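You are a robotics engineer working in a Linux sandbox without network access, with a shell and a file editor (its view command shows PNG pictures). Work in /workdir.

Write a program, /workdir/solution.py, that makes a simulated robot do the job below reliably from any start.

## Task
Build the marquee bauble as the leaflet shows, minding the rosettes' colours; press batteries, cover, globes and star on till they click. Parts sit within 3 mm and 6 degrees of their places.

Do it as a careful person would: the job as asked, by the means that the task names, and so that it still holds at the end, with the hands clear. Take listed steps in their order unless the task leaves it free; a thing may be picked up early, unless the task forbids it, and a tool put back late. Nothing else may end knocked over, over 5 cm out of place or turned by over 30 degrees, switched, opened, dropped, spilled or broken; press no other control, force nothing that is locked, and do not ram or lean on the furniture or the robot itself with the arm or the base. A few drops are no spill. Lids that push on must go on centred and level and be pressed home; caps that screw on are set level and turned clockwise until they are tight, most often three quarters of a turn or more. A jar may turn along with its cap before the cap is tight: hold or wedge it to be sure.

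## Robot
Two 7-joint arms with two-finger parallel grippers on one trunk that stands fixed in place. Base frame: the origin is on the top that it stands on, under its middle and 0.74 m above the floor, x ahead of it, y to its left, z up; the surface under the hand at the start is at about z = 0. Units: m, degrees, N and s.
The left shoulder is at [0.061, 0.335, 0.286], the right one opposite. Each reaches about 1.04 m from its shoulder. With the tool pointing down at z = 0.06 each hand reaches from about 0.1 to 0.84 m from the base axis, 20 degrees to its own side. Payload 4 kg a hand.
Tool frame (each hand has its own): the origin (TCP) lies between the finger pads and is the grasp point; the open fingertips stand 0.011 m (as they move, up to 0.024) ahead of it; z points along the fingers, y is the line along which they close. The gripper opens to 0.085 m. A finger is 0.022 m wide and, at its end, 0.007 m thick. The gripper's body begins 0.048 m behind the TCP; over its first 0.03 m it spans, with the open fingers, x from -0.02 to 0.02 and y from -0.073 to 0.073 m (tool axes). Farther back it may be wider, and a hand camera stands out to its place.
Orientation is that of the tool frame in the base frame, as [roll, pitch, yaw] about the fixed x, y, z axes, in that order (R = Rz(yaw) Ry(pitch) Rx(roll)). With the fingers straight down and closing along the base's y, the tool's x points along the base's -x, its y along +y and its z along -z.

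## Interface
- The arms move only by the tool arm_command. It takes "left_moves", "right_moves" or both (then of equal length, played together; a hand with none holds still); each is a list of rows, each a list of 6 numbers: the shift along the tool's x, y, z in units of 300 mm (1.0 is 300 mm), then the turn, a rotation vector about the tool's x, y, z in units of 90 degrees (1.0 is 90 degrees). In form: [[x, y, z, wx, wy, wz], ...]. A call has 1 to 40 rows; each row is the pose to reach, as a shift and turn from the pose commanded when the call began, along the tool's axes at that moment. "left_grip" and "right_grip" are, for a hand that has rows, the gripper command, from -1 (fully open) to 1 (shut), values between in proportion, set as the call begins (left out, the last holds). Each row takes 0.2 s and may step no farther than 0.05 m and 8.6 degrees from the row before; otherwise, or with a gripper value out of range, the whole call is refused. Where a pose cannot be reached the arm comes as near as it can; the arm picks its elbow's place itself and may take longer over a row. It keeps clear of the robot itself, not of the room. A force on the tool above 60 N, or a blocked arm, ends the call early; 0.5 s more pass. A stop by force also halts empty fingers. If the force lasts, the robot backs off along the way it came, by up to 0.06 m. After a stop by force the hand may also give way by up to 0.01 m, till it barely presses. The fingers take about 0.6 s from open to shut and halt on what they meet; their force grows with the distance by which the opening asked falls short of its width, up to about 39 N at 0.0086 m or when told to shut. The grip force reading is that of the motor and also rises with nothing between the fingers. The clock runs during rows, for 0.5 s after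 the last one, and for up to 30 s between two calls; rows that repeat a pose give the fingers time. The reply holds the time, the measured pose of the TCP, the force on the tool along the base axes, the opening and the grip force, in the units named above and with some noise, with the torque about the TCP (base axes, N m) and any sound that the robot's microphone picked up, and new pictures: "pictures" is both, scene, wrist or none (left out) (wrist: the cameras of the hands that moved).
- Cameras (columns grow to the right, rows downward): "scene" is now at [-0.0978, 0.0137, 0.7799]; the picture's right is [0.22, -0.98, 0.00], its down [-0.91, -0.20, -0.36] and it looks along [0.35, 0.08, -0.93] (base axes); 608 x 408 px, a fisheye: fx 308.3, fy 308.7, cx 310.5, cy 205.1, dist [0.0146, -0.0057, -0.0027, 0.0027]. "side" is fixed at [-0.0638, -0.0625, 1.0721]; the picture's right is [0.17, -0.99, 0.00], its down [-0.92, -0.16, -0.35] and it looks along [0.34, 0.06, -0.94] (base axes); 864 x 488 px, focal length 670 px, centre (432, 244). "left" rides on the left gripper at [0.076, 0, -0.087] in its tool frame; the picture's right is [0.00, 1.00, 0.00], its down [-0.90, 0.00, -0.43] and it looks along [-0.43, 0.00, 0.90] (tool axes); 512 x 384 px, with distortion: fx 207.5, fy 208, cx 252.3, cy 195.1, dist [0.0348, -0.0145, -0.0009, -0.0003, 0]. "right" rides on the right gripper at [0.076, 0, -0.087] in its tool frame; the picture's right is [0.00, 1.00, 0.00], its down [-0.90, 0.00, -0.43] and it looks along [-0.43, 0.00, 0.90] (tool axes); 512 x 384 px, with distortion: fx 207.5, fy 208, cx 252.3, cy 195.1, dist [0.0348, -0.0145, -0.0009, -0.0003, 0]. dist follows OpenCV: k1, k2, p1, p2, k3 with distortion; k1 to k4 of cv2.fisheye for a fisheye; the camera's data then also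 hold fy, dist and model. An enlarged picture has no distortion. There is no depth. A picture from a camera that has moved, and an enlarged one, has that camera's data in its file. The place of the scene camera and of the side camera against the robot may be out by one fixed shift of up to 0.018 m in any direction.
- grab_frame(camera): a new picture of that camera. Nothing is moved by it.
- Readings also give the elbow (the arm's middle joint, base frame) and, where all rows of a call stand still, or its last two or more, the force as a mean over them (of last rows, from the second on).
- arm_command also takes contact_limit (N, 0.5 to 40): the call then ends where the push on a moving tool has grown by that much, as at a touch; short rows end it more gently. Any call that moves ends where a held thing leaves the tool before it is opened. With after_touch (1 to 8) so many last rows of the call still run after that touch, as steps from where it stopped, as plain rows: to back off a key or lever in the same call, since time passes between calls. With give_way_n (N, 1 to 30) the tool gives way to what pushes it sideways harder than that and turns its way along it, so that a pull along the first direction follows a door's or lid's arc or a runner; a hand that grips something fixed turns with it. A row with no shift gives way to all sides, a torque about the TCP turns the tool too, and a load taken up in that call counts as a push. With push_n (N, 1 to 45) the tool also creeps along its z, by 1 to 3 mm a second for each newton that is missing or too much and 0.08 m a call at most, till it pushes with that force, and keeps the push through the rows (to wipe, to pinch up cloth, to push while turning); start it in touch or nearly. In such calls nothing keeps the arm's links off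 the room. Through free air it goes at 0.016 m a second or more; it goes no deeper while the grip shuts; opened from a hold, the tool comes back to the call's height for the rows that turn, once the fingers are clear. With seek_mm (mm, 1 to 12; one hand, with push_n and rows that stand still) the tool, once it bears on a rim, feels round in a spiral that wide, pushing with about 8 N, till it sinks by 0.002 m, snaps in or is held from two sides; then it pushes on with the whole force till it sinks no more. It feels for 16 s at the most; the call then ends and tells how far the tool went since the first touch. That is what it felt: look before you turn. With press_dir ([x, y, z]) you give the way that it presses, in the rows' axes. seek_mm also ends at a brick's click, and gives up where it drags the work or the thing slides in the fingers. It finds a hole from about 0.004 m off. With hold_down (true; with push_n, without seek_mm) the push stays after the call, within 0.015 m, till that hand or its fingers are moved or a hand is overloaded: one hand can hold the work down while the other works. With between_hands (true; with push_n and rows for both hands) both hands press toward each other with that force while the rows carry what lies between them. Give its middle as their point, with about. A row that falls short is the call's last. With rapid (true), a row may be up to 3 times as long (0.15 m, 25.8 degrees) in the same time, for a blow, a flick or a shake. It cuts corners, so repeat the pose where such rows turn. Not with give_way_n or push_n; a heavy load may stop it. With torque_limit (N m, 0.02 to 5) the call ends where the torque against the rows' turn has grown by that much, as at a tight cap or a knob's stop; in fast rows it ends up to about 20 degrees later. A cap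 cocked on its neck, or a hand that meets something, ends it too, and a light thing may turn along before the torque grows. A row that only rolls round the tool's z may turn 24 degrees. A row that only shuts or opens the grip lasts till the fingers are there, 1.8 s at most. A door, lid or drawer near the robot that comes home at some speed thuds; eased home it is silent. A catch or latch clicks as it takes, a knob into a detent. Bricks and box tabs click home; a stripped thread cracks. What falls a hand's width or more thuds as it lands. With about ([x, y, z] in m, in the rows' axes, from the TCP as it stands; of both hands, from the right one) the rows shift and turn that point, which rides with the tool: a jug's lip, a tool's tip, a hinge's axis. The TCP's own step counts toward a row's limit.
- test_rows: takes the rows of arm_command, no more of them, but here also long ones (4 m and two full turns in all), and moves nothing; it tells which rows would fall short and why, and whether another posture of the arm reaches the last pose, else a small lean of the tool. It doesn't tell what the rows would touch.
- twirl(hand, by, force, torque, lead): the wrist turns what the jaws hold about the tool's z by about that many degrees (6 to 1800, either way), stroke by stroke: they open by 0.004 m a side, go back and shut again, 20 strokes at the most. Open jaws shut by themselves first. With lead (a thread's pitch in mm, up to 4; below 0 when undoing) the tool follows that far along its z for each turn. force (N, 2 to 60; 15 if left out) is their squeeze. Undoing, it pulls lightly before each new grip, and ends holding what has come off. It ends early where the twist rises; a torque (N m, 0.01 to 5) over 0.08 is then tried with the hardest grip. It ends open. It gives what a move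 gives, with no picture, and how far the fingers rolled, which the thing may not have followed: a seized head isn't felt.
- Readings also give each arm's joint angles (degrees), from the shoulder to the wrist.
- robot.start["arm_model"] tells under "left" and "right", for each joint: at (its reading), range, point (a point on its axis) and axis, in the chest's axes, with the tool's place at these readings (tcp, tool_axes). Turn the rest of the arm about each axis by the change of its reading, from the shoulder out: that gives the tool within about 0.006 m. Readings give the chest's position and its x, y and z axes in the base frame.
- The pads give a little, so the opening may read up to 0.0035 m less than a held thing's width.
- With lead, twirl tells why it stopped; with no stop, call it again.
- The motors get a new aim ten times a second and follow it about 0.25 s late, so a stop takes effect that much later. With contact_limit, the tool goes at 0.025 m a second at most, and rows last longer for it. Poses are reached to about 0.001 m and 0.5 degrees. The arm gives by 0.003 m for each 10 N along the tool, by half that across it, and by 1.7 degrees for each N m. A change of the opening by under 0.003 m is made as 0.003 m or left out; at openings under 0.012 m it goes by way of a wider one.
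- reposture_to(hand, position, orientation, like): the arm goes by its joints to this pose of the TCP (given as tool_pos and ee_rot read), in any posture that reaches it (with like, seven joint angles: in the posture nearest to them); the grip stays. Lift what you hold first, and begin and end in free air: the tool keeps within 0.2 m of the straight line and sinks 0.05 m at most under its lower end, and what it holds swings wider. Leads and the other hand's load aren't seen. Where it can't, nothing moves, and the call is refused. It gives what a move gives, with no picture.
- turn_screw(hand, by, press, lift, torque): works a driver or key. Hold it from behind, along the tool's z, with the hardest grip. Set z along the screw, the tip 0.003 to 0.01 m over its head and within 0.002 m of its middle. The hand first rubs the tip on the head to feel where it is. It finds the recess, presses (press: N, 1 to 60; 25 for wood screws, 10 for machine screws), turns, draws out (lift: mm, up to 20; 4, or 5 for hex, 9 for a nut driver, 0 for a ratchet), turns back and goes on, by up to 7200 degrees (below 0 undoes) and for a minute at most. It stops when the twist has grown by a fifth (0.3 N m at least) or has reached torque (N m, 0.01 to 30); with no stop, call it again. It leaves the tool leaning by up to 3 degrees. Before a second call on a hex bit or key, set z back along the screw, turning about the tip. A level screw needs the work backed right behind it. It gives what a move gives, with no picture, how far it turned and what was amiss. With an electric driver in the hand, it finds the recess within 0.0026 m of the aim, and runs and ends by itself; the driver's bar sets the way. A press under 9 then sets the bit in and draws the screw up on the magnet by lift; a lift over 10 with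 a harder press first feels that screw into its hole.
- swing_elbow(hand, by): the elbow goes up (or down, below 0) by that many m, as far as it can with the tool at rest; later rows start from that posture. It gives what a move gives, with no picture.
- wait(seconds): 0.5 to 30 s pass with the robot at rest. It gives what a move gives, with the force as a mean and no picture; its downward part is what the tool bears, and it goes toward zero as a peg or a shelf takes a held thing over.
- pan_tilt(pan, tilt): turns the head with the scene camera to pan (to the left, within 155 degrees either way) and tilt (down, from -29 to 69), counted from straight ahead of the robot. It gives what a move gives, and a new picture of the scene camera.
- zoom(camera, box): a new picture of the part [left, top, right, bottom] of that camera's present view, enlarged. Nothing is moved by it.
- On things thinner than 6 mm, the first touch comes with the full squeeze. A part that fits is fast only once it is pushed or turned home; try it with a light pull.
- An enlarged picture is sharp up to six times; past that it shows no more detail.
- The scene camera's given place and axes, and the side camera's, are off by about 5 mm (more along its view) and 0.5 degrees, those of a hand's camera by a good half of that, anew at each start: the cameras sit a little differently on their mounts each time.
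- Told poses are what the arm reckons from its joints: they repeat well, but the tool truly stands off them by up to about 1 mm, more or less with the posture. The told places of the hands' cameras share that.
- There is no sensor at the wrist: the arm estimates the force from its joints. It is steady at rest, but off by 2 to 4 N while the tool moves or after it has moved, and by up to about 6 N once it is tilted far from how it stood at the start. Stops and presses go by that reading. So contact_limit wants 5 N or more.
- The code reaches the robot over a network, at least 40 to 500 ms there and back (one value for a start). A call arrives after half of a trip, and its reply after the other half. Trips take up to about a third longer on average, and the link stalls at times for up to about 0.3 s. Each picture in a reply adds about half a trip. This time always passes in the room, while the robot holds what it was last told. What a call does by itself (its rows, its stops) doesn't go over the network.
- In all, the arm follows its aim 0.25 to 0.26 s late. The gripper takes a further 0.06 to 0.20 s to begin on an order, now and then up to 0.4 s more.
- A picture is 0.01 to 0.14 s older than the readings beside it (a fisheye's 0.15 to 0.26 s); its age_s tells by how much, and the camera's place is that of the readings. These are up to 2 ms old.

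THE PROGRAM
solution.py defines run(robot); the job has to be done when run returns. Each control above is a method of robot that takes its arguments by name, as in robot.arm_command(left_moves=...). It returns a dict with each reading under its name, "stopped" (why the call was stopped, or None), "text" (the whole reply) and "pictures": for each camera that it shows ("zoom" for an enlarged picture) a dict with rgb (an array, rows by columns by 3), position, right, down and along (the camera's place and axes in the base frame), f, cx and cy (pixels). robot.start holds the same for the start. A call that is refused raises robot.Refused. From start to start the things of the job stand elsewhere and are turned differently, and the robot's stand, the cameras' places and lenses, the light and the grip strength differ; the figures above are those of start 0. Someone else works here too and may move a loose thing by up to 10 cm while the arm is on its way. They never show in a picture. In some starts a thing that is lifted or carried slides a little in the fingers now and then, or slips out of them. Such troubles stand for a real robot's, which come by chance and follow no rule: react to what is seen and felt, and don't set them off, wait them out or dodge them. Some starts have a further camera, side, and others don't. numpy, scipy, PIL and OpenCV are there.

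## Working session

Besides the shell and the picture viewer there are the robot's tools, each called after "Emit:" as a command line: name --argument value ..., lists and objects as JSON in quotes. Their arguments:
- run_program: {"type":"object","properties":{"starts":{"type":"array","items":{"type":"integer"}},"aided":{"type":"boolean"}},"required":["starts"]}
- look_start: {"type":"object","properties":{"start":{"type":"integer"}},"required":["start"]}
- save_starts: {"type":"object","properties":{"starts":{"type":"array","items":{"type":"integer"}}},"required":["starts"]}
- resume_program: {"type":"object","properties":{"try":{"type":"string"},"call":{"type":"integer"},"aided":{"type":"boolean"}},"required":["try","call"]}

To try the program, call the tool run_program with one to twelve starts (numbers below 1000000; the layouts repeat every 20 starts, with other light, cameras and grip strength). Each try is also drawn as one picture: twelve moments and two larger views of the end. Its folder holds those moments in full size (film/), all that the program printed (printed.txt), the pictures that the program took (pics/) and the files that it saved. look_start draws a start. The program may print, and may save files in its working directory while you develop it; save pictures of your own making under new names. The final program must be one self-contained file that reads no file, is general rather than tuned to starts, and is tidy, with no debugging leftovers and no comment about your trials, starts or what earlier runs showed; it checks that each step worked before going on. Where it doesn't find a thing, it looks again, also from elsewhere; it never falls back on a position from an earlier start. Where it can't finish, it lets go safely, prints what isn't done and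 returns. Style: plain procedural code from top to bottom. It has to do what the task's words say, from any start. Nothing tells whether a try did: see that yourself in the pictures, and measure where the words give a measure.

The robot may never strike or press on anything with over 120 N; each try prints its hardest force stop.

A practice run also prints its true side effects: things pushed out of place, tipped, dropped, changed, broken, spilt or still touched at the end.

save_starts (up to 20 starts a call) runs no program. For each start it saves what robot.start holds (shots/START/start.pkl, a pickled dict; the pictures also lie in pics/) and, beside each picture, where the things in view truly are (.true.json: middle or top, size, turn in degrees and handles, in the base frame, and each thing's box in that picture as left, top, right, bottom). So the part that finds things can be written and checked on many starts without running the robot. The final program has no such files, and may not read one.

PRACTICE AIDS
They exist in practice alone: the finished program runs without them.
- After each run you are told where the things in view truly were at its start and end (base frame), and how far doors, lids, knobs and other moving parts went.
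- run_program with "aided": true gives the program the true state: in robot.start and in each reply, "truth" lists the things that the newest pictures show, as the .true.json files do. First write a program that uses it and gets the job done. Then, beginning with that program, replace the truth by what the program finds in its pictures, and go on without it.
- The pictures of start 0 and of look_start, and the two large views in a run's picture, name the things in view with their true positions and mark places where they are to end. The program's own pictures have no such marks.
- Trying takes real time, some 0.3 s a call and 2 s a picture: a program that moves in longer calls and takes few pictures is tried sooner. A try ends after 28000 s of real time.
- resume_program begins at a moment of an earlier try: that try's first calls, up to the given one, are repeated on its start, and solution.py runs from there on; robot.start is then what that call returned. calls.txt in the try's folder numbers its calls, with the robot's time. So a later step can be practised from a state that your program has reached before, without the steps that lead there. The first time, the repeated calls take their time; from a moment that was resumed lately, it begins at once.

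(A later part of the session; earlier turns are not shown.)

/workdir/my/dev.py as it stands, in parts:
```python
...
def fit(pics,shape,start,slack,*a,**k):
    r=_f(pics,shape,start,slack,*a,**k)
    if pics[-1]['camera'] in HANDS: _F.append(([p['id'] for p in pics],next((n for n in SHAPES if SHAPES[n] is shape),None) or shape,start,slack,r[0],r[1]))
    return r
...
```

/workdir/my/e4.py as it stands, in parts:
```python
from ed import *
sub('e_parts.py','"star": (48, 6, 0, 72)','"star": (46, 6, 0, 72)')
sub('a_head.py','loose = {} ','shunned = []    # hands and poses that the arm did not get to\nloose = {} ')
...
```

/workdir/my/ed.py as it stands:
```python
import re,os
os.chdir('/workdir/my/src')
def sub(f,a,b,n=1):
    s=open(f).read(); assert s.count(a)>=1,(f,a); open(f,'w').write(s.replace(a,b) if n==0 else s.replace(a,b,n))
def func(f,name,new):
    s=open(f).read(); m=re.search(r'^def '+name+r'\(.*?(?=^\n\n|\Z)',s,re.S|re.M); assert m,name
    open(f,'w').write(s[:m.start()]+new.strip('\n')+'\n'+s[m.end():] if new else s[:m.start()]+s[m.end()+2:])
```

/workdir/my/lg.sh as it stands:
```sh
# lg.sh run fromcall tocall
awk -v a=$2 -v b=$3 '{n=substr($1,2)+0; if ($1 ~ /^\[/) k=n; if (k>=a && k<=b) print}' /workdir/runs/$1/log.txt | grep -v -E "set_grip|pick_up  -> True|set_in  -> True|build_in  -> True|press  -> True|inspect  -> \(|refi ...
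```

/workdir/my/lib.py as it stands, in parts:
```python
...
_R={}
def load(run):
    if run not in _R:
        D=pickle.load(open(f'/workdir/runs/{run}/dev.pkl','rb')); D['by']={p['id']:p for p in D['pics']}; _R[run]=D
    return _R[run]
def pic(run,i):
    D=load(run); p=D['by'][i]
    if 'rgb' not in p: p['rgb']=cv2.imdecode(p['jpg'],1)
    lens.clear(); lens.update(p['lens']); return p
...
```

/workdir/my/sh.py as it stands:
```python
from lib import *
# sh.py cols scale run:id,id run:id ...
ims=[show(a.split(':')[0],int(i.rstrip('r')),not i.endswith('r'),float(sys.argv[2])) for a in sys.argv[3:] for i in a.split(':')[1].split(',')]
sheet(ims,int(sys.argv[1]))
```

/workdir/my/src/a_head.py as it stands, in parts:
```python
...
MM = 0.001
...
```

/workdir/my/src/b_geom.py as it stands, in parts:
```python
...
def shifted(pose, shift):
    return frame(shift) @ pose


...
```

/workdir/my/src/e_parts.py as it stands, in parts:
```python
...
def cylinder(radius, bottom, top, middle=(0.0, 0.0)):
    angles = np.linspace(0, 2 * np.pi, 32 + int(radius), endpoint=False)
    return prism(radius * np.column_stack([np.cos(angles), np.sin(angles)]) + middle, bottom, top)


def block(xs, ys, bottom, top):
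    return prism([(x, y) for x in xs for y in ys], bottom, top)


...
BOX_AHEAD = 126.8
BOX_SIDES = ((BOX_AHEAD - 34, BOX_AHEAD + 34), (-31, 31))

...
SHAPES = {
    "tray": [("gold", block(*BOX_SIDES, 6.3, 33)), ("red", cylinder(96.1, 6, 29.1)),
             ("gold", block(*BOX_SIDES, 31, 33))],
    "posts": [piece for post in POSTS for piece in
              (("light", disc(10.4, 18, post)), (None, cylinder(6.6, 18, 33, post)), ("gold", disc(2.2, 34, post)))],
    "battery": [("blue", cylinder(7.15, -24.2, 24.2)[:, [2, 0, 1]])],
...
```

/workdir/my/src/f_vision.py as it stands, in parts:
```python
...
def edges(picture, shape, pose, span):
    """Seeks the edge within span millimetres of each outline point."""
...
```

```bash
cd /workdir; for r in 016 017; do for f in runs/${r}_start*/log.txt; do echo -n "$(echo $f | cut -d/ -f2) "; grep -E "sight_seat" $f | head -3 | sed -E 's/.*-> (True|False) (.*)l\[.*\] q/\2 q/' | tr '\n' '|' | sed -E 's/ +/ /g'; grep -E "calibrate" $f | tail -1 | sed -E 's/.*-> (True|False) (.*y[-0-9.]+)l.*/\2/'; done; done
```

```text
016_start0 [351.2 -13.6 -0. ]y-0.2 q0.95 pic[46] |[352.5 -13.7 -0. ]y-0.3 q0.80 pic[82] |[351.9 -14. -0. ]y-0.1 q0.96 pic[121] |[350.6 -14.6  -0. ]y-0.1
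016_start1 [351.7 -14.2 0. ]y-0.1 q0.91 pic[46] |[352. -14. 0.]y-0.5 q0.77 pic[83] |[351.5 -14.1 0. ]y-0.3 q0.74 pic[124] |[351.9 -15.   -0. ]y-0.1
016_start10 [351.5 -14. -0. ]y-0.2 q0.97 pic[46] |[352.8 -14.1 -0. ]y-0.3 q0.97 pic[82] |[353.3 -15. -0. ]y-0.2 q0.94 pic[121] |[351.7 -14.4  -0. ]y-0.0
016_start11 [352.5 -63.8 -0. ]y-0.3 q0.74 pic[50] |[353. -64.2 -0. ]y-0.6 q0.74 pic[86] |[353.4 -64.6 -0. ]y-0.5 q0.69 pic[127] |[353.3 -64.8  -0. ]y0.2
016_start15 [352.5 84.1 0. ]y-0.2 q0.66 pic[46] |[353.1 83.9 0. ]y-0.4 q0.62 pic[80] |[352.3 83.7 0. ]y-0.4 q0.69 pic[119] |[352.1  84.4   0. ]y-0.1
016_start18 [351.8 -14.5 -0. ]y-0.3 q0.92 pic[50] |[353.1 -14.4 -0. ]y-0.3 q0.95 pic[86] |[352.4 -15.3 -0. ]y-0.1 q0.88 pic[125] |[352.3 -15.1  -0. ]y0.0
016_start3 [351.4 -13.9 0. ]y-0.2 q0.95 pic[46] |[352.4 -13.5 0. ]y-0.4 q0.85 pic[83] |[352.2 -13.8 0. ]y-0.5 q0.70 pic[122] |[351.4 -15.6   0. ]y0.3
016_start4 [351.7 -14.3 -0. ]y-0.1 q0.86 pic[46] |[353.2 -14. -0. ]y-0.3 q0.90 pic[82] |[352.6 -15.2 -0. ]y-0.2 q0.75 pic[121] |[351.5 -15.7  -0. ]y-0.4
016_start6 [352.8 36. 0. ]y0.1 q0.92 pic[46] |[354.2 36. 0. ]y0.1 q0.94 pic[82] |[353.6 34.6 0. ]y0.0 q0.71 pic[121] |[352.3  36.3   0. ]y-0.0
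016_start7 [352.6 86.6 0. ]y-0.4 q0.74 pic[46] |[353.6 86.9 0. ]y-0.6 q0.75 pic[82] |[353.7 85.8 0. ]y-0.5 q0.75 pic[121] |[351.6  86.    0. ]y-0.0
016_start8 [352.5 -14.6 0. ]y0.1 q0.89 pic[50] |[354.2 -14.7 0. ]y-0.3 q0.90 pic[86] |[354.2 -15.3 0. ]y-0.2 q0.72 pic[126] |[352.7 -15.5   0. ]y0.2
016_start9 [352.1 -14. 0. ]y0.1 q0.81 pic[47] |[352.2 -13.5 0. ]y-0.3 q0.83 pic[83] |[352. -15.3 0. ]y-0.2 q0.70 pic[122] |[351.6 -15.4  -0. ]y-0.3
017_start22 [ 351.9 -114.7 0. ]y-0.2 q0.87 pic[48] |[ 354.5 -114.3 0. ]y-0.3 q0.96 pic[84] |[ 354. -114.9 0. ]y-0.3 q0.80 pic[123] |[ 352.4 -115.3    0. ]y0.2
017_start23 [352.9 -13.6 -0. ]y-0.2 q0.93 pic[46] |[356.2 -13.8 0. ]y-0.3 q0.79 pic[83] |[351.7 -14.4 0. ]y-0.3 q0.56 pic[123] |[352.3 -14.   -0. ]y0.1
017_start24 [352.6 -14.3 -0. ]y0.0 q0.97 pic[47] |[353. -14.6 -0. ]y-0.2 q0.96 pic[83] |[352.1 -15. -0. ]y-0.2 q0.75 pic[122] |[352.  -15.1  -0. ]y-0.2
017_start26 [352.6 37.1 0. ]y-0.2 q0.85 pic[46] |[352.9 37. 0. ]y-0.4 q0.83 pic[82] |[352.5 35.9 0. ]y-0.0 q0.77 pic[121] |[352.5  35.7   0. ]y-0.2
017_start28 [353.4 -13.5 0. ]y0.1 q0.80 pic[46] |[355.4 -12.8 0. ]y-0.0 q0.87 pic[82] |[352.1 -14.    0. ]y0.3
017_start29 [352.4 -15.2 0. ]y-0.0 q0.98 pic[48] |[353.5 -14.9 0. ]y-0.5 q0.93 pic[84] |[353.6 -16. 0. ]y-0.6 q0.69 pic[123] |[352. -16.   0.]y0.1
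017_start32 [351.8 -14.6 0. ]y-0.2 q0.98 pic[48] |[353.1 -14.6 0. ]y-0.5 q0.98 pic[84] |[353.6 -14.7 0. ]y-0.2 q0.77 pic[123] |[351.8 -15.7   0. ]y0.3
017_start33 [352.3 -13.2 0. ]y-0.1 q0.96 pic[49] |[355.9 -13.8 0. ]y0.2 q0.92 pic[85] |[355.9 -14. 0. ]y0.2 q0.73 pic[124] |[351.6 -13.2   0. ]y0.1
017_start34 [354.7 -14.7 -0. ]y-0.0 q0.73 pic[47] |[356.3 -15.3 -0. ]y-0.3 q0.70 pic[84] |[356.3 -15.3 0. ]y-0.3 q0.69 pic[127] |[352.5 -14.1  -0. ]y0.0
017_start36 [ 353.4 -114.9 0. ]y0.1 q0.78 pic[47] |[ 355.2 -114.8 0. ]y-0.1 q0.97 pic[83] |[ 354.8 -115.8 0. ]y0.0 q0.83 pic[122] |[ 352.2 -114.4   -0. ]y0.3
017_start37 [351.8 -13.9 -0. ]y-0.1 q0.94 pic[47] |[351.7 -13.9 -0. ]y-0.2 q0.91 pic[68] |[353. -13.8 0. ]y-0.4 q0.91 pic[129] |[351.1 -15.   -0. ]y-0.1
017_start39 [351.8 -14.3 0. ]y-0.4 q0.93 pic[46] |[352.4 -13.8 0. ]y-0.8 q0.91 pic[82] |[351.2 -14.3 0. ]y-0.8 q0.69 pic[123] |[353.5 -16.6  -0. ]y-0.1
```

```bash
cd /workdir/my; cat > bx.py <<'EOF'
from lib import *
import re
for run in sorted(glob.glob('/workdir/runs/017_start*'))[:2]:
    r=run.split('/')[-1]; D=load(r)
    ids=[int(m) for m in re.findall(r'sight_seat.*pic\[(\d+)\]',open(run+'/log.txt').read())][:3]
    for i in ids:
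        print(r,i,[(t.get('name'),t.get('middle') or t.get('top'),t.get('turn')) for t in D['by'][i]['truth']] if isinstance(D['by'][i]['truth'],list) else D['by'][i]['truth'])
EOF
python3 bx.py | cut -c1-700; python3 sh.py 4 0.6 017_start23:46,83,123,83r 017_start28:46,82,46r,82r 016_start3:122,122r 016_start15:119,119r
```

```text
017_start22 48 [('plaid insert', None, None), ('paper rosette', None, None), ('paper rosette', None, None), ('paper rosette', None, None), ('paper rosette', None, None), ('paper rosette', None, None), ('paper rosette', None, None), ('light globe', None, None), ('light globe', None, None), ('light globe', None, None), ('light globe', None, None), ('light globe', None, None), ('light globe', None, None), ('glitter star', None, None), ('battery', None, None), ('battery', None, None)]
017_start22 84 [('plaid insert', None, None), ('paper rosette', None, None), ('paper rosette', None, None), ('paper rosette', None, None), ('paper rosette', None, None), ('paper rosette', None, None), ('paper rosette', None, None), ('light globe', None, None), ('light globe', None, None), ('light globe', None, None), ('light globe', None, None), ('light globe', None, None), ('light globe', None, None), ('glitter star', None, None), ('battery', None, None), ('battery', None, None)]
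017_start22 123 [('plaid insert', None, None), ('paper rosette', None, None), ('paper rosette', None, None), ('paper rosette', None, None), ('paper rosette', None, None), ('paper rosette', None, None), ('paper rosette', None, None), ('light globe', None, None), ('light globe', None, None), ('light globe', None, None), ('light globe', None, None), ('light globe', None, None), ('light globe', None, None), ('glitter star', None, None), ('battery', None, None), ('battery', None, None)]
017_start23 46 [('plaid insert', None, None), ('paper rosette', None, None), ('paper rosette', None, None), ('paper rosette', None, None), ('paper rosette', None, None), ('paper rosette', None, None), ('paper rosette', None, None), ('light globe', None, None), ('light globe', None, None), ('light globe', None, None), ('light globe', None, None), ('light globe', None, None), ('light globe', None, None), ('glitter star', None, None), ('battery', None, None), ('battery', None, None)]
017_start23 83 [('plaid insert', None, None), ('paper rosette', None, None), ('paper rosette', None, None), ('paper rosette', None, None), ('paper rosette', None, None), ('paper rosette', None, None), ('paper rosette', None, None), ('light globe', None, None), ('light globe', None, None), ('light globe', None, None), ('light globe', None, None), ('light globe', None, None), ('light globe', None, None), ('glitter star', None, None), ('battery', None, None), ('battery', None, None)]
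017_start23 123 [('plaid insert', None, None), ('paper rosette', None, None), ('paper rosette', None, None), ('paper rosette', None, None), ('paper rosette', None, None), ('paper rosette', None, None), ('paper rosette', None, None), ('light globe', None, None), ('light globe', None, None), ('light globe', None, None), ('light globe', None, None), ('light globe', None, None), ('light globe', None, None), ('glitter star', None, None), ('battery', None, None), ('battery', None, None)]
```

View /workdir/my/t1.png

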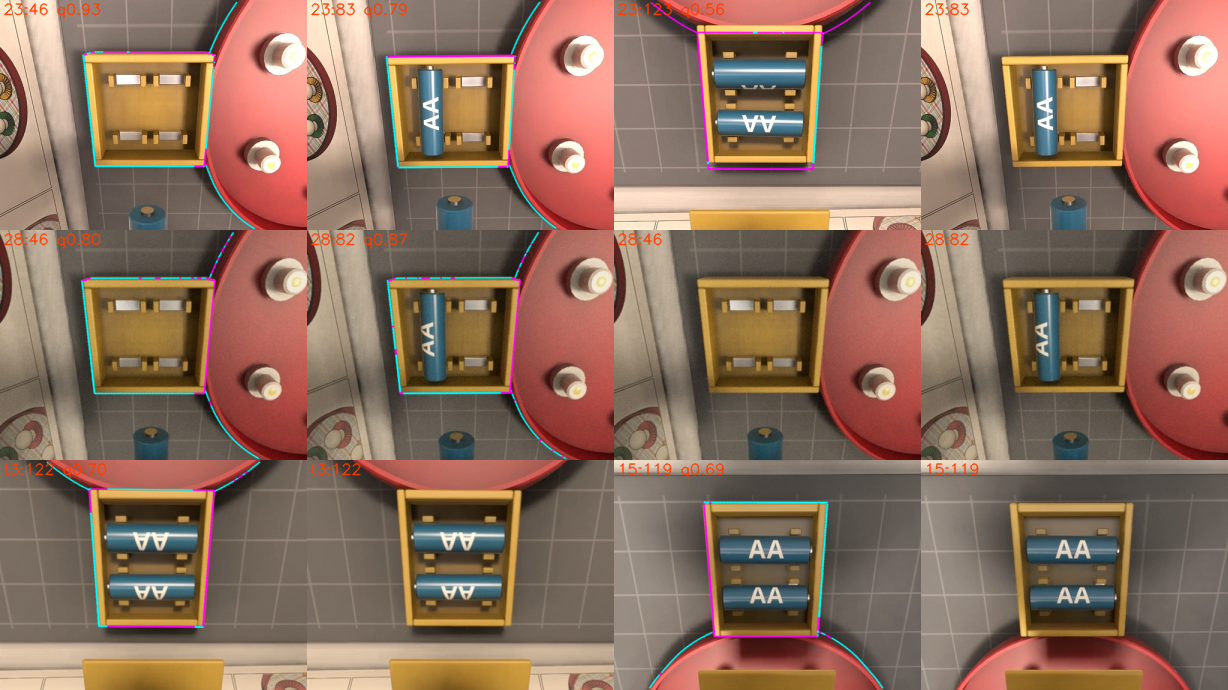

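```bash
cd /workdir; sh my/lg.sh 017_start23 40 165 170; python3 - <<'EOF'
import pickle
D=pickle.load(open('/workdir/runs/017_start23/dev.pkl','rb'))
for p in D['pics']:
    if p['id'] in (83,123) or p is D['pics'][-1]:
        print(p['id'],[t for t in p['truth'] if 'batt' in t['name'] or 'tray' in t['name'] or 'base' in t['name']])
EOF
```

```text
[42] set_in [139.5 0. 29.5]y-90.0l[0. 0.]
[43] sight_held -> pic43 q1.00 n1 in [0. -0.3 21.1] now [274.1 230.9 104.6]y90.2l[-0.3 -1.1] 
[43] read_direction -> None [274.1 230.9 104.6]y-89.8l[-0.3 -1.1] 
[46] sight_seat -> True [352.9 -13.6 -0.]y-0.2l[-0. -0.] q0.93 pic[46] 
[49] sight_held -> pic49 q1.00 n1 in [0.2 -0.9 20.8] now [492.7 -14.6 51.2]y-90.3l[-0.1 0.4] 
[52] feel -> 6 l err[-0.4 -0.4] at [491.1 -16.2 50.3]y-90.6l[-0.1 -5.2] F[-0.5 -1.3 2.5] o14.4 q7 71 
[54] press left [492. -14.5 36.7]
[59] feel -> 8.65 l err[0.9 -0.1] at [492.9 -14.6 59.4]y-90.5l[0.1 -0.1] F[1.1 -2. 2.] o0.0 q7 75 
[60] ~ {'push_n': 12} [493.9 -14.7 58.7] F [0.5 1. 11.2] None 
[61] ~ {'push_n': 20} [495.4 -15.1 53.6] F [-0.5 3.4 21.5] heard: snap 
[63] build_in battery [114.1 0. 29.5]y-90.0l[0. 0.]
[63] pick_up battery [270.6 326.3 13.2]y90.1l[0. 0.1] False
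[64] plan_grasp -> (left,[274.1 326.3 33.4]y-89.9l[10. 0.1],0.0283,14.3) 
[68] refit -> ([273.1 320.5 13.7]y89.7l[-0.3 -0.7],1) (pic68) 
[69] plan_grasp -> (left,[276.7 320.3 33.9]y-90.2l[10. -0.7],0.0283,14.3) 
[71] refit -> ([273.2 320.5 13.5]y89.9l[-0.3 -0.5],0.98) (pic68,pic71) 
[72] plan_grasp -> (left,[276.7 320.3 33.7]y-90.1l[10. -0.6],0.0283,14.3) 
[76] feel -> 0.409 l err[0.5 0.2] at [277.2 320.5 34.]y-90.5l[10.1 -0.6] F[1.6 -0.6 2.8] o28.1 q7 124 
[79] set_in [114.1 0. 29.5]y-90.0l[0. 0.]
[80] sight_held -> pic80 q1.00 n1 in [0. -0.7 22.8] now [273.9 320.7 102.3]y89.9l[-0.3 -0.2] 
[80] read_direction -> None [273.9 320.7 102.3]y-90.1l[-0.3 -0.2] 
[83] sight_seat -> True [356.2 -13.8 0.]y-0.3l[-0. -0.] q0.79 pic[83] 
[86] sight_held -> pic86 q1.00 n1 in [0.2 -0.8 20.9] now [471.1 -15.2 52.1]y-90.5l[-10.4 0.2] 
[89] feel -> 5.68 l err[0.5 -1.2] at [470. -15.5 50.1]y-90.6l[-0. 0.] F[0.3 0.6 2.1] o14.4 q7 74 
[91] press left [470.8 -15.7 36.4]
[96] feel -> 8.17 l err[1.6 -0.1] at [472.4 -15.8 58.6]y-90.6l[-0. 0.] F[0.3 0.7 1.2] o0.0 q7 73 
[97] ~ {'push_n': 12} [472.7 -16.5 58.6] F [-2. 2.6 12.5] None 
[98] ~ {'push_n': 20} [477.9 -17.2 49.6] F [5. 0.5 14.3] heard: snap 
[100] survey 
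[105] build_in cover [126.8 0. 35.5]y0.0l[0. 0.]
[105] pick_up cover [471.7 136. 14.]y0.3l[-0.3 -0.1] False
[106] plan_grasp -> (left,[471.5 136. 40.5]y-179.7l[-0.3 -0.1],0.0281,14.1) 
[109] refit -> ([472.1 133.9 17.4]y-0.0l[-1.3 -0.3],0.996) (pic109) 
[110] plan_grasp -> (left,[471.5 133.8 43.9]y180.0l[-1.3 -0.3],0.0281,14.1) 
[112] refit -> ([472.6 133.5 15.7]y-0.0l[-0.4 -0.4],0.897) (pic109,pic112) 
[113] plan_grasp -> (left,[472.4 133.3 42.2]y180.0l[-0.4 -0.4],0.0281,14.1) 
[117] feel -> -0.725 l err[-0.1 0.2] at [472.3 133.5 41.5]y-180.0l[-0.4 -0.4] F[0.9 0.5 3.] o28.1 q7 158 
[120] set_in [126.8 0. 35.5]y0.0l[0. 0.]
[123] sight_seat -> True [351.7 -14.4 0.]y-0.3l[-0. -0.] q0.56 pic[123] 
[126] sight_held -> pic126 q1.00 n1 in [-0.2 -0.1 26.4] now [453. -14.7 54.6]y-0.3l[0.1 0.1] 
[129] feel -> 4.96 l err[-0. -0.8] at [478.2 -15.9 60.9]y179.7l[-0.1 -0.3] F[-1.8 0.5 4.] o13.9 q7 143 
[131] press left [478.4 -15.8 44.5]
[136] feel -> 11.4 l err[0.9 0.2] at [479.3 -15.6 69.9]y179.7l[-0.2 0.2] F[-0.2 0.8 3.5] o0.0 q7 143 
[137] ~ {'push_n': 12} [479.3 -15.5 69.8] F [-1. 2.7 11.1] None 
[138] ~ {'push_n': 20} [479.3 -15.6 69.7] F [-3.3 4.7 19.7] None 
[139] ~ {'push_n': 28} [479.5 -15.8 69.7] F [-5.7 6.8 28.3] None 
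[140] ~ {'push_n': 36} [479.7 -16. 69.7] F [-7.8 8.6 35.2] None 
[141] ~ {'push_n': 45} [480. -16.6 69.5] F [-10.5 9.2 43.7] None 
[142] ~ {'push_n': 45} [480.3 -16.9 69.5] F [-9.1 8.9 43.4] None 
[144] press -> False 
[144] set_in -> False 
[144] pick_up cover [478.4 -15.8 34.5]y-0.4l[0.1 -0.3] True
[145] plan_grasp -> (left,[478.5 -16. 61.]y179.6l[0.1 -0.3],0.0281,14.1) 
[150] feel -> 0.505 l err[0. -0.3] at [478.5 -16.3 61.5]y179.6l[0.3 -0.2] F[1. -0.9 3.1] o28.1 q7 142 
[153] set_in [126.8 0. 35.5]y0.0l[0. 0.]
[156] sight_seat -> True [349.9 -15.3 0.]y-0.5l[-0. -0.] q0.95 pic[156] 
[159] sight_held -> pic159 q1.00 n1 in [-1. -0.1 27.] now [452.3 -16.4 55.]y-0.5l[-0.4 0.1] 
[162] feel -> 6.96 l err[0.1 -0.5] at [476. -16.8 63.5]y179.6l[0.6 0.2] F[-0.1 0.4 1.8] o13.9 q7 142 
[164] press left [476.7 -17. 46.5]
83 [{'name': 'battery', 'centre': [0.48, 0.029, 0.104], 'size': [0.049, 0.014, 0.015], 'yaw': -91.0, 'tilt': 2, 'foot_top_z': [0.096, 0.112]}, {'name': 'battery', 'centre': [0.495, -0.015, 0.023], 'size': [0.049, 0.014, 0.015], 'yaw': -91.0, 'tilt': 4, 'foot_top_z': [0.016, 0.031]}]
123 [{'name': 'battery', 'centre': [0.462, -0.016, 0.023], 'size': [0.049, 0.014, 0.015], 'yaw': -90.0, 'tilt': 85, 'foot_top_z': [0.015, 0.031]}, {'name': 'battery', 'centre': [0.487, -0.016, 0.023], 'size': [0.049, 0.014, 0.015], 'yaw': -91.0, 'tilt': 4, 'foot_top_z': [0.016, 0.031]}]
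783 [{'name': 'battery', 'centre': [0.463, -0.017, 0.023], 'size': [0.049, 0.014, 0.015], 'yaw': -91.0, 'tilt': 83, 'foot_top_z': [0.015, 0.031]}, {'name': 'battery', 'centre': [0.489, -0.018, 0.023], 'size': [0.049, 0.014, 0.015], 'yaw': -92.0, 'tilt': 4, 'foot_top_z': [0.015, 0.031]}]
```

```bash
cd /workdir/my; cat > bx.py <<'EOF'
from lib import *
import re
def make(p): 
    sides=((BOX_AHEAD-p[0],BOX_AHEAD+p[1]),(-p[2],p[2]))
    return [("gold", block(*sides, 6.3, 33)), ("red", cylinder(96.1, 6, 29.1)), ("gold", block(*sides, 31, 33))]
res=[]
for run in sorted(glob.glob('/workdir/runs/01[67]_start*'))[::2]:
    r=run.split('/')[-1]; D=load(r)
    ids=[int(m) for m in re.findall(r'sight_seat.*pic\[(\d+)\]',open(run+'/log.txt').read())][:3]
    out=[]
    for i in ids[::2]:
        p=pic(r,i); f=max((f for f in D['fits'] if f[0]==[i]),key=lambda f:f[-1]); pose=f[4]
        e=edges(p,SHAPES['tray'],pose,2.5); P=e['points']/MM; o=e['offsets']/e['scale']; w=e['weights']>.5
        def med(m): return f"{np.median(o[m&w]):5.2f}" if (m&w).sum()>5 else '  -- '
        out.append(f"{p['camera'][0]} far{med((P[:,0]>160.5)&(abs(P[:,1])<29))} near{med((abs(P[:,0]-92.8)<.2)&(abs(P[:,1])<29))} L{med((abs(P[:,1]-31)<.1)&(P[:,0]>96))} R{med((abs(P[:,1]+31)<.1)&(P[:,0]>96))} rim{med(abs(P[:,1])>35)} q{f[-1]:.2f}")
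    print(r[:3],r[9:].ljust(2),' | '.join(out)); del _R[r]
EOF
sed -i 's/^from lib import \*/from lib import *\nfrom lib import _R/' bx.py; python3 bx.py
```

```text
016 0  l far 0.39 near 0.30 L 0.27 R 0.85 rim-0.12 q0.95 | l far 0.18 near 0.27 L 0.85 R 0.32 rim 0.33 q0.96
016 10 l far 0.36 near 0.34 L 0.28 R 0.02 rim-0.17 q0.97 | l far 0.34 near 0.44 L 0.91 R 0.30 rim 0.29 q0.94
016 15 l far 0.30 near 0.85 L 1.42 R 0.34 rim 0.02 q0.66 | l far 0.31 near 1.00 L 1.67 R 0.27 rim 0.07 q0.69
016 3  l far 0.38 near 0.52 L 0.24 R 0.27 rim-0.11 q0.95 | l far 0.81 near 0.25 L 1.38 R 0.31 rim 0.16 q0.70
016 6  l far 0.31 near 0.68 L 0.26 R 0.18 rim 0.06 q0.92 | l far 0.26 near 0.94 L 1.69 R 0.16 rim 0.16 q0.71
016 8  l far 0.41 near 0.57 L 0.18 R-0.18 rim-0.32 q0.89 | l far 0.30 near 0.90 L 0.29 R 1.70 rim-0.06 q0.72
017 22 l far 0.30 near 0.33 L 0.96 R 0.43 rim-0.06 q0.87 | l far 0.22 near 0.57 L 0.97 R 0.30 rim 0.24 q0.80
017 24 l far 0.36 near 0.40 L 0.10 R 0.01 rim 0.00 q0.97 | l far 0.33 near 0.64 L 1.36 R 0.27 rim 0.07 q0.75
017 28 l far 0.33 near 1.03 L 0.16 R 0.14 rim-0.37 q0.80
017 32 l far 0.34 near 0.32 L 0.05 R-0.30 rim-0.20 q0.98 | l far 0.46 near 0.27 L 0.30 R 1.00 rim 0.04 q0.77
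017 34 l far 0.35 near 0.85 L 1.39 R 0.37 rim 0.03 q0.73 | l far 0.28 near 0.74 L 1.43 R 0.31 rim 0.14 q0.69
017 37 l far 0.41 near 0.43 L 0.23 R-0.07 rim-0.16 q0.94 | l far 0.40 near 0.46 L 0.89 R 0.60 rim-0.07 q0.91
```

```bash
cd /workdir/my; cat > e1.py <<'EOF'
from ed import *
sub('e_parts.py','BOX_SIDES = ((BOX_AHEAD - 34, BOX_AHEAD + 34), (-31, 31))','BOX_SIDES = ((BOX_AHEAD - 34.4, BOX_AHEAD + 34.4), (-31.6, 31.6))')
EOF
python3 e1.py; cat > bx.py <<'EOF'
from lib import *
from lib import _R
import re
for run in sorted(glob.glob('/workdir/runs/01[67]_start*')):
    r=run.split('/')[-1]; D=load(r); out=[]
    ids=sorted({f[0][0] for f in D['fits'] if isinstance(f[1],str) and f[1]=='tray' and f[3][0]==4})
    for i in ids:
        p=pic(r,i); fs=[f for f in D['fits'] if f[0]==[i]]; old=max(fs,key=lambda f:f[-1]); qs=[]
        for x,y in sorted(itertools.product((0,-5,5,-10,10),repeat=2),key=np.linalg.norm):
            qs.append(fit([p],SHAPES['tray'],shifted(fs[0][2],np.array([x,y,0])*MM),fs[0][3],spans=(3.5,2.5,1.5,.8)))
            if qs[-1][1]>.8: break
        b=max(qs,key=lambda f:f[1]); d=(b[0]-old[4])[:2,3]/MM
        out.append(f"{old[-1]:.2f}>{b[1]:.2f}n{len(qs)}({d[0]:.1f},{d[1]:.1f})")
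    print(r[:3],r[9:].ljust(2),' '.join(out)); del _R[r]
EOF
python3 bx.py
```

```text
016 0  0.95>0.98n1(-0.1,-0.1) 0.80>0.99n1(-0.1,-0.2) 0.96>0.96n1(0.1,0.0) 0.76>0.80n25(-0.3,-0.5) 0.75>0.80n1(-0.3,-0.5) 0.70>0.81n1(-0.3,-0.5) 0.71>0.80n1(-0.3,-0.5)
016 1  0.91>0.97n1(-0.1,0.0) 0.77>1.00n1(-0.1,0.2) 0.74>0.97n1(0.0,-0.1) 0.73>0.81n1(-0.3,0.4) 0.70>0.94n1(-0.4,0.7) 0.60>0.92n1(-0.3,0.7) 0.57>0.90n1(-0.3,0.7) 0.68>0.93n1(-0.3,0.7) 0.57>0.81n1(-0.3,0.5)
016 10 0.97>0.86n1(-0.1,-0.1) 0.97>0.88n1(-0.1,-0.1) 0.94>0.98n1(-0.0,0.2) 0.74>0.82n1(-0.8,-1.0)
016 11 0.74>0.98n1(-0.1,0.2) 0.74>0.99n1(-0.1,0.0) 0.69>0.97n1(0.2,-0.3) 0.58>0.83n1(-0.3,0.6)
016 15 0.66>0.99n1(-0.2,0.4) 0.62>0.98n1(-0.2,0.4) 0.69>0.99n1(-0.2,0.0) 0.60>0.83n1(-0.5,-0.0)
016 18 0.92>0.91n1(-0.1,-0.1) 0.95>0.94n1(-0.1,-0.2) 0.88>0.96n1(-0.2,0.2) 0.78>0.74n25(-0.3,-0.5)
016 3  0.95>0.95n1(-0.1,-0.1) 0.85>0.98n1(-0.1,-0.0) 0.70>0.97n1(0.2,0.1)
016 4  0.86>0.94n1(-0.1,-0.2) 0.90>0.91n1(-0.1,-0.3) 0.75>0.96n1(-0.2,0.2) 0.69>0.77n25(-0.2,0.9) 0.67>0.76n25(-0.1,0.8) 0.72>0.77n25(-0.8,1.7) 0.68>0.77n25(-0.3,1.0) 0.73>0.79n25(-0.7,1.7)
016 6  0.92>0.88n1(-0.2,-0.3) 0.94>0.87n1(-0.1,-0.3) 0.71>0.97n1(-0.3,0.6)
016 7  0.74>0.99n1(-0.2,0.3) 0.75>0.99n1(-0.2,0.2) 0.75>0.97n1(-0.2,0.2) 0.69>0.81n1(-0.2,0.5) 0.68>0.83n1(-0.3,0.5) 0.67>0.81n1(-0.2,0.5) 0.63>0.82n1(-0.3,0.6)
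016 8  0.89>0.90n1(-0.1,-0.2) 0.90>0.95n1(-0.1,-0.3) 0.72>0.99n1(-0.2,-0.1) 0.58>0.79n25(-0.3,0.4) 0.10>0.13n25(-5.5,5.5) 0.15>0.17n25(-4.4,-0.4)
016 9  0.81>0.96n1(-0.2,0.0) 0.83>0.91n1(-0.1,-0.3) 0.70>0.98n1(0.1,0.2)
017 22 0.87>0.97n1(-0.1,0.1) 0.96>0.93n1(-0.1,-0.2) 0.80>0.97n1(-0.0,0.1) 0.75>0.82n1(-0.3,-0.5)
017 23 0.93>0.92n1(-0.1,-0.2) 0.79>0.98n5(-0.2,-0.3) 0.56>0.89n12(-3.3,-0.1) 0.95>0.94n1(0.1,0.0) 0.71>0.85n1(-0.3,0.6)
017 24 0.97>0.90n1(-0.1,-0.3) 0.96>0.84n1(-0.2,-0.2) 0.75>0.95n1(-0.2,0.2) 0.71>0.79n25(0.2,-0.0)
017 26 0.85>0.98n1(-0.1,-0.2) 0.83>0.99n1(-0.1,-0.3) 0.77>0.99n1(-0.2,0.0) 0.63>0.84n1(-0.3,-0.6)
017 28 0.80>0.96n1(-0.2,-0.0) 0.87>0.93n1(-0.2,-0.2)
017 29 0.98>0.88n1(-0.1,-0.1) 0.93>0.96n1(-0.1,-0.3) 0.69>0.99n1(-0.1,0.2) 0.72>0.73n25(-0.3,0.5)
017 32 0.98>0.85n1(-0.1,-0.2) 0.98>0.82n1(-0.2,-0.2) 0.77>0.98n1(0.0,-0.0) 0.63>0.84n1(-0.3,0.7)
017 33 0.96>0.98n1(-0.1,-0.1) 0.92>0.97n5(-0.1,-0.2) 0.73>0.97n1(0.0,-0.1) 0.57>0.78n25(-1.6,1.2)
017 34 0.73>0.99n1(-0.2,0.2) 0.70>1.00n1(-0.2,0.2) 0.69>0.99n1(-0.2,0.3) 0.70>0.97n1(0.2,0.1) 0.58>0.79n25(-0.3,0.6)
017 36 0.78>1.00n1(-0.1,0.0) 0.97>0.89n1(-0.1,-0.2) 0.83>0.98n1(-0.0,0.2)
017 37 0.94>0.91n1(-0.1,-0.1) 0.91>0.96n1(-0.1,-0.2) 0.91>0.98n1(-0.1,-0.1) 0.77>0.98n1(0.0,-0.1) 0.60>0.80n25(-0.3,0.6)
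017 39 0.93>0.86n1(-0.1,-0.1) 0.91>0.95n1(-0.1,-0.4) 0.69>0.96n1(0.2,-0.2) 0.63>0.79n25(-0.2,0.5)
```

```bash
cd /workdir; python3 - <<'EOF'
import re,glob
for f in sorted(glob.glob('runs/01[67]_start*/log.txt')):
    out=[];cur=None
    for l in open(f):
        m=re.search(r'^\[(\d+) t(\d+)\] +pick_up globe \[(.*?)\].* (True|False)$',l)
        if m: cur=m
        m=re.search(r'^\[(\d+) t(\d+)\] +pick_up  -> (True|False)',l)
        if m:
            if cur and m.group(3)=='False': out.append(f"({','.join(str(round(float(v))) for v in cur.group(3).split()[:2])}){int(m.group(2))-int(cur.group(2))}s")
            cur=None
    if out: print(f[5:17],' '.join(out))
EOF
grep -h -E "survey|pick_up globe|pick_up  -> F|stand_up|set_in globe" runs/017_start22/log.txt | tail -32 | cut -c1-100
```

```text
016_start0/l (355,-424)4s (50,42)34s (707,247)15s (693,509)18s (538,217)15s
016_start15/ (320,87)14s
016_start18/ (343,58)2s
016_start8/l (369,-639)8s (447,-644)11s (209,106)11s (47,43)22s
017_start22/ (220,-316)3s (522,-172)5s (717,-443)19s (393,-640)17s (50,-42)23s (711,401)12s (45,50)23s
017_start29/ (217,-343)4s (367,-650)9s (711,241)0s (540,208)25s (308,-649)15s (44,46)41s (542,-245)13s
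[443 t522]  stand_up 
[449 t531]  pick_up globe [ 477.  -228.9   26.9]y90.1l[-0.3 -0.1] True
[484 t568]  pick_up globe [ 254.  -269.1   19.5]y10.0l[80.2 14. ] False
[499 t584]  stand_up 
[505 t592]  pick_up globe [ 478.  -228.7   25. ]y105.2l[ 0.2 -0. ] True
[539 t627]  pick_up globe [ 219.6 -315.7   13. ]y-117.4l[-37.6 -73.1] False
[544 t630]  pick_up  -> False  
[544 t630]  pick_up globe [ 310.6 -532.    13.5]y2.7l[82.2  4.6] False
[559 t653]  stand_up 
[565 t662]  pick_up globe [ 478.2 -229.6   25.2]y89.8l[-0.  -0.3] True
[589 t686]  pick_up globe [ 431.1 -539.4   13.5]y-141.7l[-64.1 -51.3] False
[606 t707]  stand_up 
[616 t738]  pick_up globe [279.5  -7.5  28. ]y-15.2l[-0.4  0.2] True
[652 t778]  pick_up globe [ 522.1 -172.3   19.5]y-88.8l[  0.8 -82.5] False
[658 t783]  pick_up  -> False  
[658 t783]  pick_up globe [ 716.6 -442.7   13.5]y89.1l[ 0.8 82.6] False
[666 t802]  pick_up  -> False  
[666 t802]  pick_up globe [ 392.7 -639.5   13.5]y96.7l[-9.6 81.5] False
[675 t819]  pick_up  -> False  
[675 t819]  pick_up globe [ 50.4 -42.1  13.5]y6.1l[81.5  8.3] False
[763 t842]  pick_up  -> False  
[763 t842]  pick_up globe [710.7 401.1  13.5]y-112.1l[-31.5 -75.9] False
[770 t854]  pick_up  -> False  
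[770 t854]  pick_up globe [45.  50.1 13.5]y126.8l[-50.   65.1] False
[876 t877]  pick_up  -> False  
[876 t877]  survey 
[879 t877]  pick_up globe [ 217.1 -315.6   13.5]y-114.4l[-34.4 -73.6] False
[905 t914]  stand_up 
[911 t923]  pick_up globe [ 478.9 -230.1   21.1]y-12.7l[ 15.9 -79.1] True
[924 t937]  stand_up 
[931 t947]  pick_up globe [ 478.4 -228.6   25.9]y119.8l[0.2 0. ] True
[972 t991] survey 
```

```bash
cd /workdir; awk '{n=substr($1,2)+0; if (n>=539 && n<=544) print}' runs/017_start22/log.txt | cut -c1-150; echo; awk '{n=substr($1,2)+0; if (n>=879 && n<=931) print}' runs/017_start22/log.txt | sed -E 's/ +/ /g' | cut -c1-130;  echo; grep -A8 -E "pick_up globe \[ *21[67]" runs/017_start29/log.txt | head -9 | cut -c1-150; grep -A8 -E "pick_up globe \[ *35[45].* -42" runs/016_start0/log.txt | head -9 | cut -c1-150
```

```text
[539 t627]   press  -> True  
[539 t627]  set_in  -> True  
[539 t627] build_in  -> True  
[539 t627] build_in globe [-52. -30.  47.]y0.0l[0. 0.]
[539 t627]  pick_up globe [ 219.6 -315.7   13. ]y-117.4l[-37.6 -73.1] False
[540 t627]   plan_grasp  -> (right,[ 221.6 -307.7   30.1]y62.3l[ 6.2 24.9],0.041,27)  
[543 t630]   refit  -> ([ 221.7 -345.9   12.8]y-20.1l[ 78.6 -26.5],0.416) (pic543) 
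[543 t630]   refit  -> ([ 221.7 -276.5   14.1]y-30.9l[ 69.7 -42.5],0.424) (pic543) 
[543 t630]   refit  -> ([ 221.9 -333.4   13.2]y-92.8l[ -5.  -81.7],0.43) (pic543) 
[543 t630]   inspect  -> None  cpu3
[544 t630]   refit  -> ([ 222.  -372.6   13.4]y-90.8l[ -1.3 -81.9],0.496) (pic544) 
[544 t630]   refit  -> ([ 221.8 -349.7   14.5]y-91.0l[ -2.  -81.9],0.481) (pic544) 
[544 t630]   inspect  -> None  cpu2
[544 t630]  pick_up  -> False  
[544 t630]  pick_up globe [ 310.6 -532.    13.5]y2.7l[82.2  4.6] False

[879 t877] pick_up globe [ 217.1 -315.6 13.5]y-114.4l[-34.4 -73.6] False
[880 t877] plan_grasp -> (right,[ 220.1 -309.1 28.9]y64.9l[10.6 22.6],0.034,27) 
[883 t888] refit -> ([ 218.6 -315.4 13. ]y-116.8l[-35.8 -73.3],0.927) (pic883) 
[883 t888] refit -> ([ 222.6 -345.1 14.2]y-64.4l[ 35. -73.9],0.397) (pic883) 
[883 t888] refit -> ([ 205.8 -327.4 13. ]y-123.2l[-44.8 -69.5],0.443) (pic883) 
[883 t888] inspect -> ([ 218.6 -315.4 13. ]y-116.8l[-35.8 -73.3],pic883) 
[884 t888] plan_grasp -> (right,[ 221.7 -308.9 28.4]y64.0l[11. 22.5],0.034,27) 
[886 t892] refit -> ([ 218.5 -315.5 12.6]y-115.6l[-35.4 -71.9],0.927) (pic883,pic886) 
[887 t892] plan_grasp -> (right,[ 221.7 -309. 28. ]y63.8l[11.1 22.4],0.034,27) 
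[891 t898] feel -> 4.33 r err[1.7 1.8] at [ 223.4 -307.2 31.7]y63.3l[11.3 22.4] F[-1.5 -1. 0.7] o34.4 q7 -15 
[893 t899] plan_grasp -> (right,[ 225.1 -314.8 27.9]y-26.2l[17.9 -8.8],0.048,34) 
[897 t905] refit -> ([ 218.5 -316.6 12.8]y-117.0l[-36. -72.],0.962) (pic897) 
[898 t905] plan_grasp -> (right,[ 225. -316. 28.1]y-26.6l[17.9 -8.9],0.048,34) 
[902 t910] feel -> 1.34 r err[ 0.8 -0. ] at [ 225.8 -316. 29.3]y-26.3l[17.6 -9.1] F[ 0.5 -1. 5. ] o48.8 q7 -16 
[903 t912] set_grip -> None ask 30.0 o34.0 f19.2 
[905 t914] pick_up -> True 
[905 t914] stand_up 
[906 t914] put_down [ 477.2 -225.3 37.1]y15.0l[-0. -0.]
[909 t920] feel -> 2.19 r err[ 1.2 -1.2] at [ 478.4 -226.5 38.7]y14.9l[0.1 0.1] F[-0.2 -1.8 4.4] o32.8 q7 -13 
[910 t921] set_grip -> None ask 50.0 o50.4 f0.1 
[911 t923] pick_up globe [ 478.9 -230.1 21.1]y-12.7l[ 15.9 -79.1] True
[912 t923] plan_grasp -> (right,[ 480.6 -238.2 35.9]y-78.7l[ 5.7 -28.4],0.041,27) 
[916 t928] refit -> ([ 480.1 -227.4 19.2]y-11.1l[ 22. -76.2],1) (pic916) 
[917 t928] plan_grasp -> (right,[ 482.1 -234.3 34.6]y-73.9l[ 6.9 -24. ],0.041,27) 
[921 t933] feel -> -0.194 r err[-0.2 -0.3] at [ 481.9 -234.6 34.3]y-74.0l[ 6.9 -24. ] F[ 0.3 -0.3 0.2] o41.2 q7 -49 
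[922 t934] set_grip -> None ask 23.0 o24.8 f17.7 
[924 t937] pick_up -> True 
[924 t937] stand_up 
[925 t937] put_down [ 480.1 -242.1 35.6]y100.1l[ 9.7 -53.4]
[929 t944] feel -> 0.943 r err[0.7 0.2] at [ 480.8 -241.9 36. ]y99.8l[ 9.7 -53.4] F[1.3 0.5 1.5] o24.8 q7 95 
[930 t945] set_grip -> None ask 43.0 o42.8 f0.0 
[931 t947] pick_up globe [ 478.4 -228.6 25.9]y119.8l[0.2 0. ] True

[685 t984]  pick_up globe [ 216.8 -343.2   13.5]y-36.0l[ 66.5 -47.9] False
[686 t984]   plan_grasp  -> (right,[ 223.5 -348.    28.4]y-35.7l[ 23.5 -16.9],0.041,27)  
[689 t988]   refit  -> ([ 215.  -332.4   12.5]y130.1l[-49.6  65.4],0.511) (pic689) 
[689 t988]   inspect  -> None  
[690 t988]   refit  -> ([  97.8 -314.5   13.7]y145.4l[-68.   46.9],0.508) (pic690) 
[690 t988]   refit  -> ([ 224.4 -380.3   14. ]y-99.0l[-13.8 -80.5],0.431) (pic690) 
[690 t988]   inspect  -> None  
[690 t988]  pick_up  -> False  
[690 t988]  pick_up globe [ 483.1 -455.6   13.5]y138.4l[-62.   54.2] False
[680 t905]  pick_up globe [ 354.8 -424.2   13.5]y-12.1l[ 80.  -17.5] False
[681 t905]   plan_grasp  -> (right,[ 361.1 -427.4   31.1]y-10.4l[19.4 -9.7],0.041,27)  
[684 t909]   refit  -> ([ 285.9 -475.2   11.8]y-0.8l[81.9 -1.2],0.474) (pic684) 
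[684 t909]   inspect  -> None  
[685 t909]   refit  -> ([ 396.7 -530.    14.3]y29.8l[71.3 40.9],0.579) (pic685) 
[685 t909]   refit  -> ([ 409.2 -484.6   13.9]y-32.8l[ 68.7 -44.5],0.434) (pic685) 
[685 t909]   inspect  -> None  cpu2
[685 t909]  pick_up  -> False  
[685 t909]  pick_up globe [49.6 42.3 13.5]y-12.0l[ 80.2 -16.9] False
```

```bash
cd /workdir/my; python3 sh.py 4 0.6 017_start22:543r,544r,883r 017_start29:689r,690r 016_start0:684r,685r
```

```text
(no output)
```

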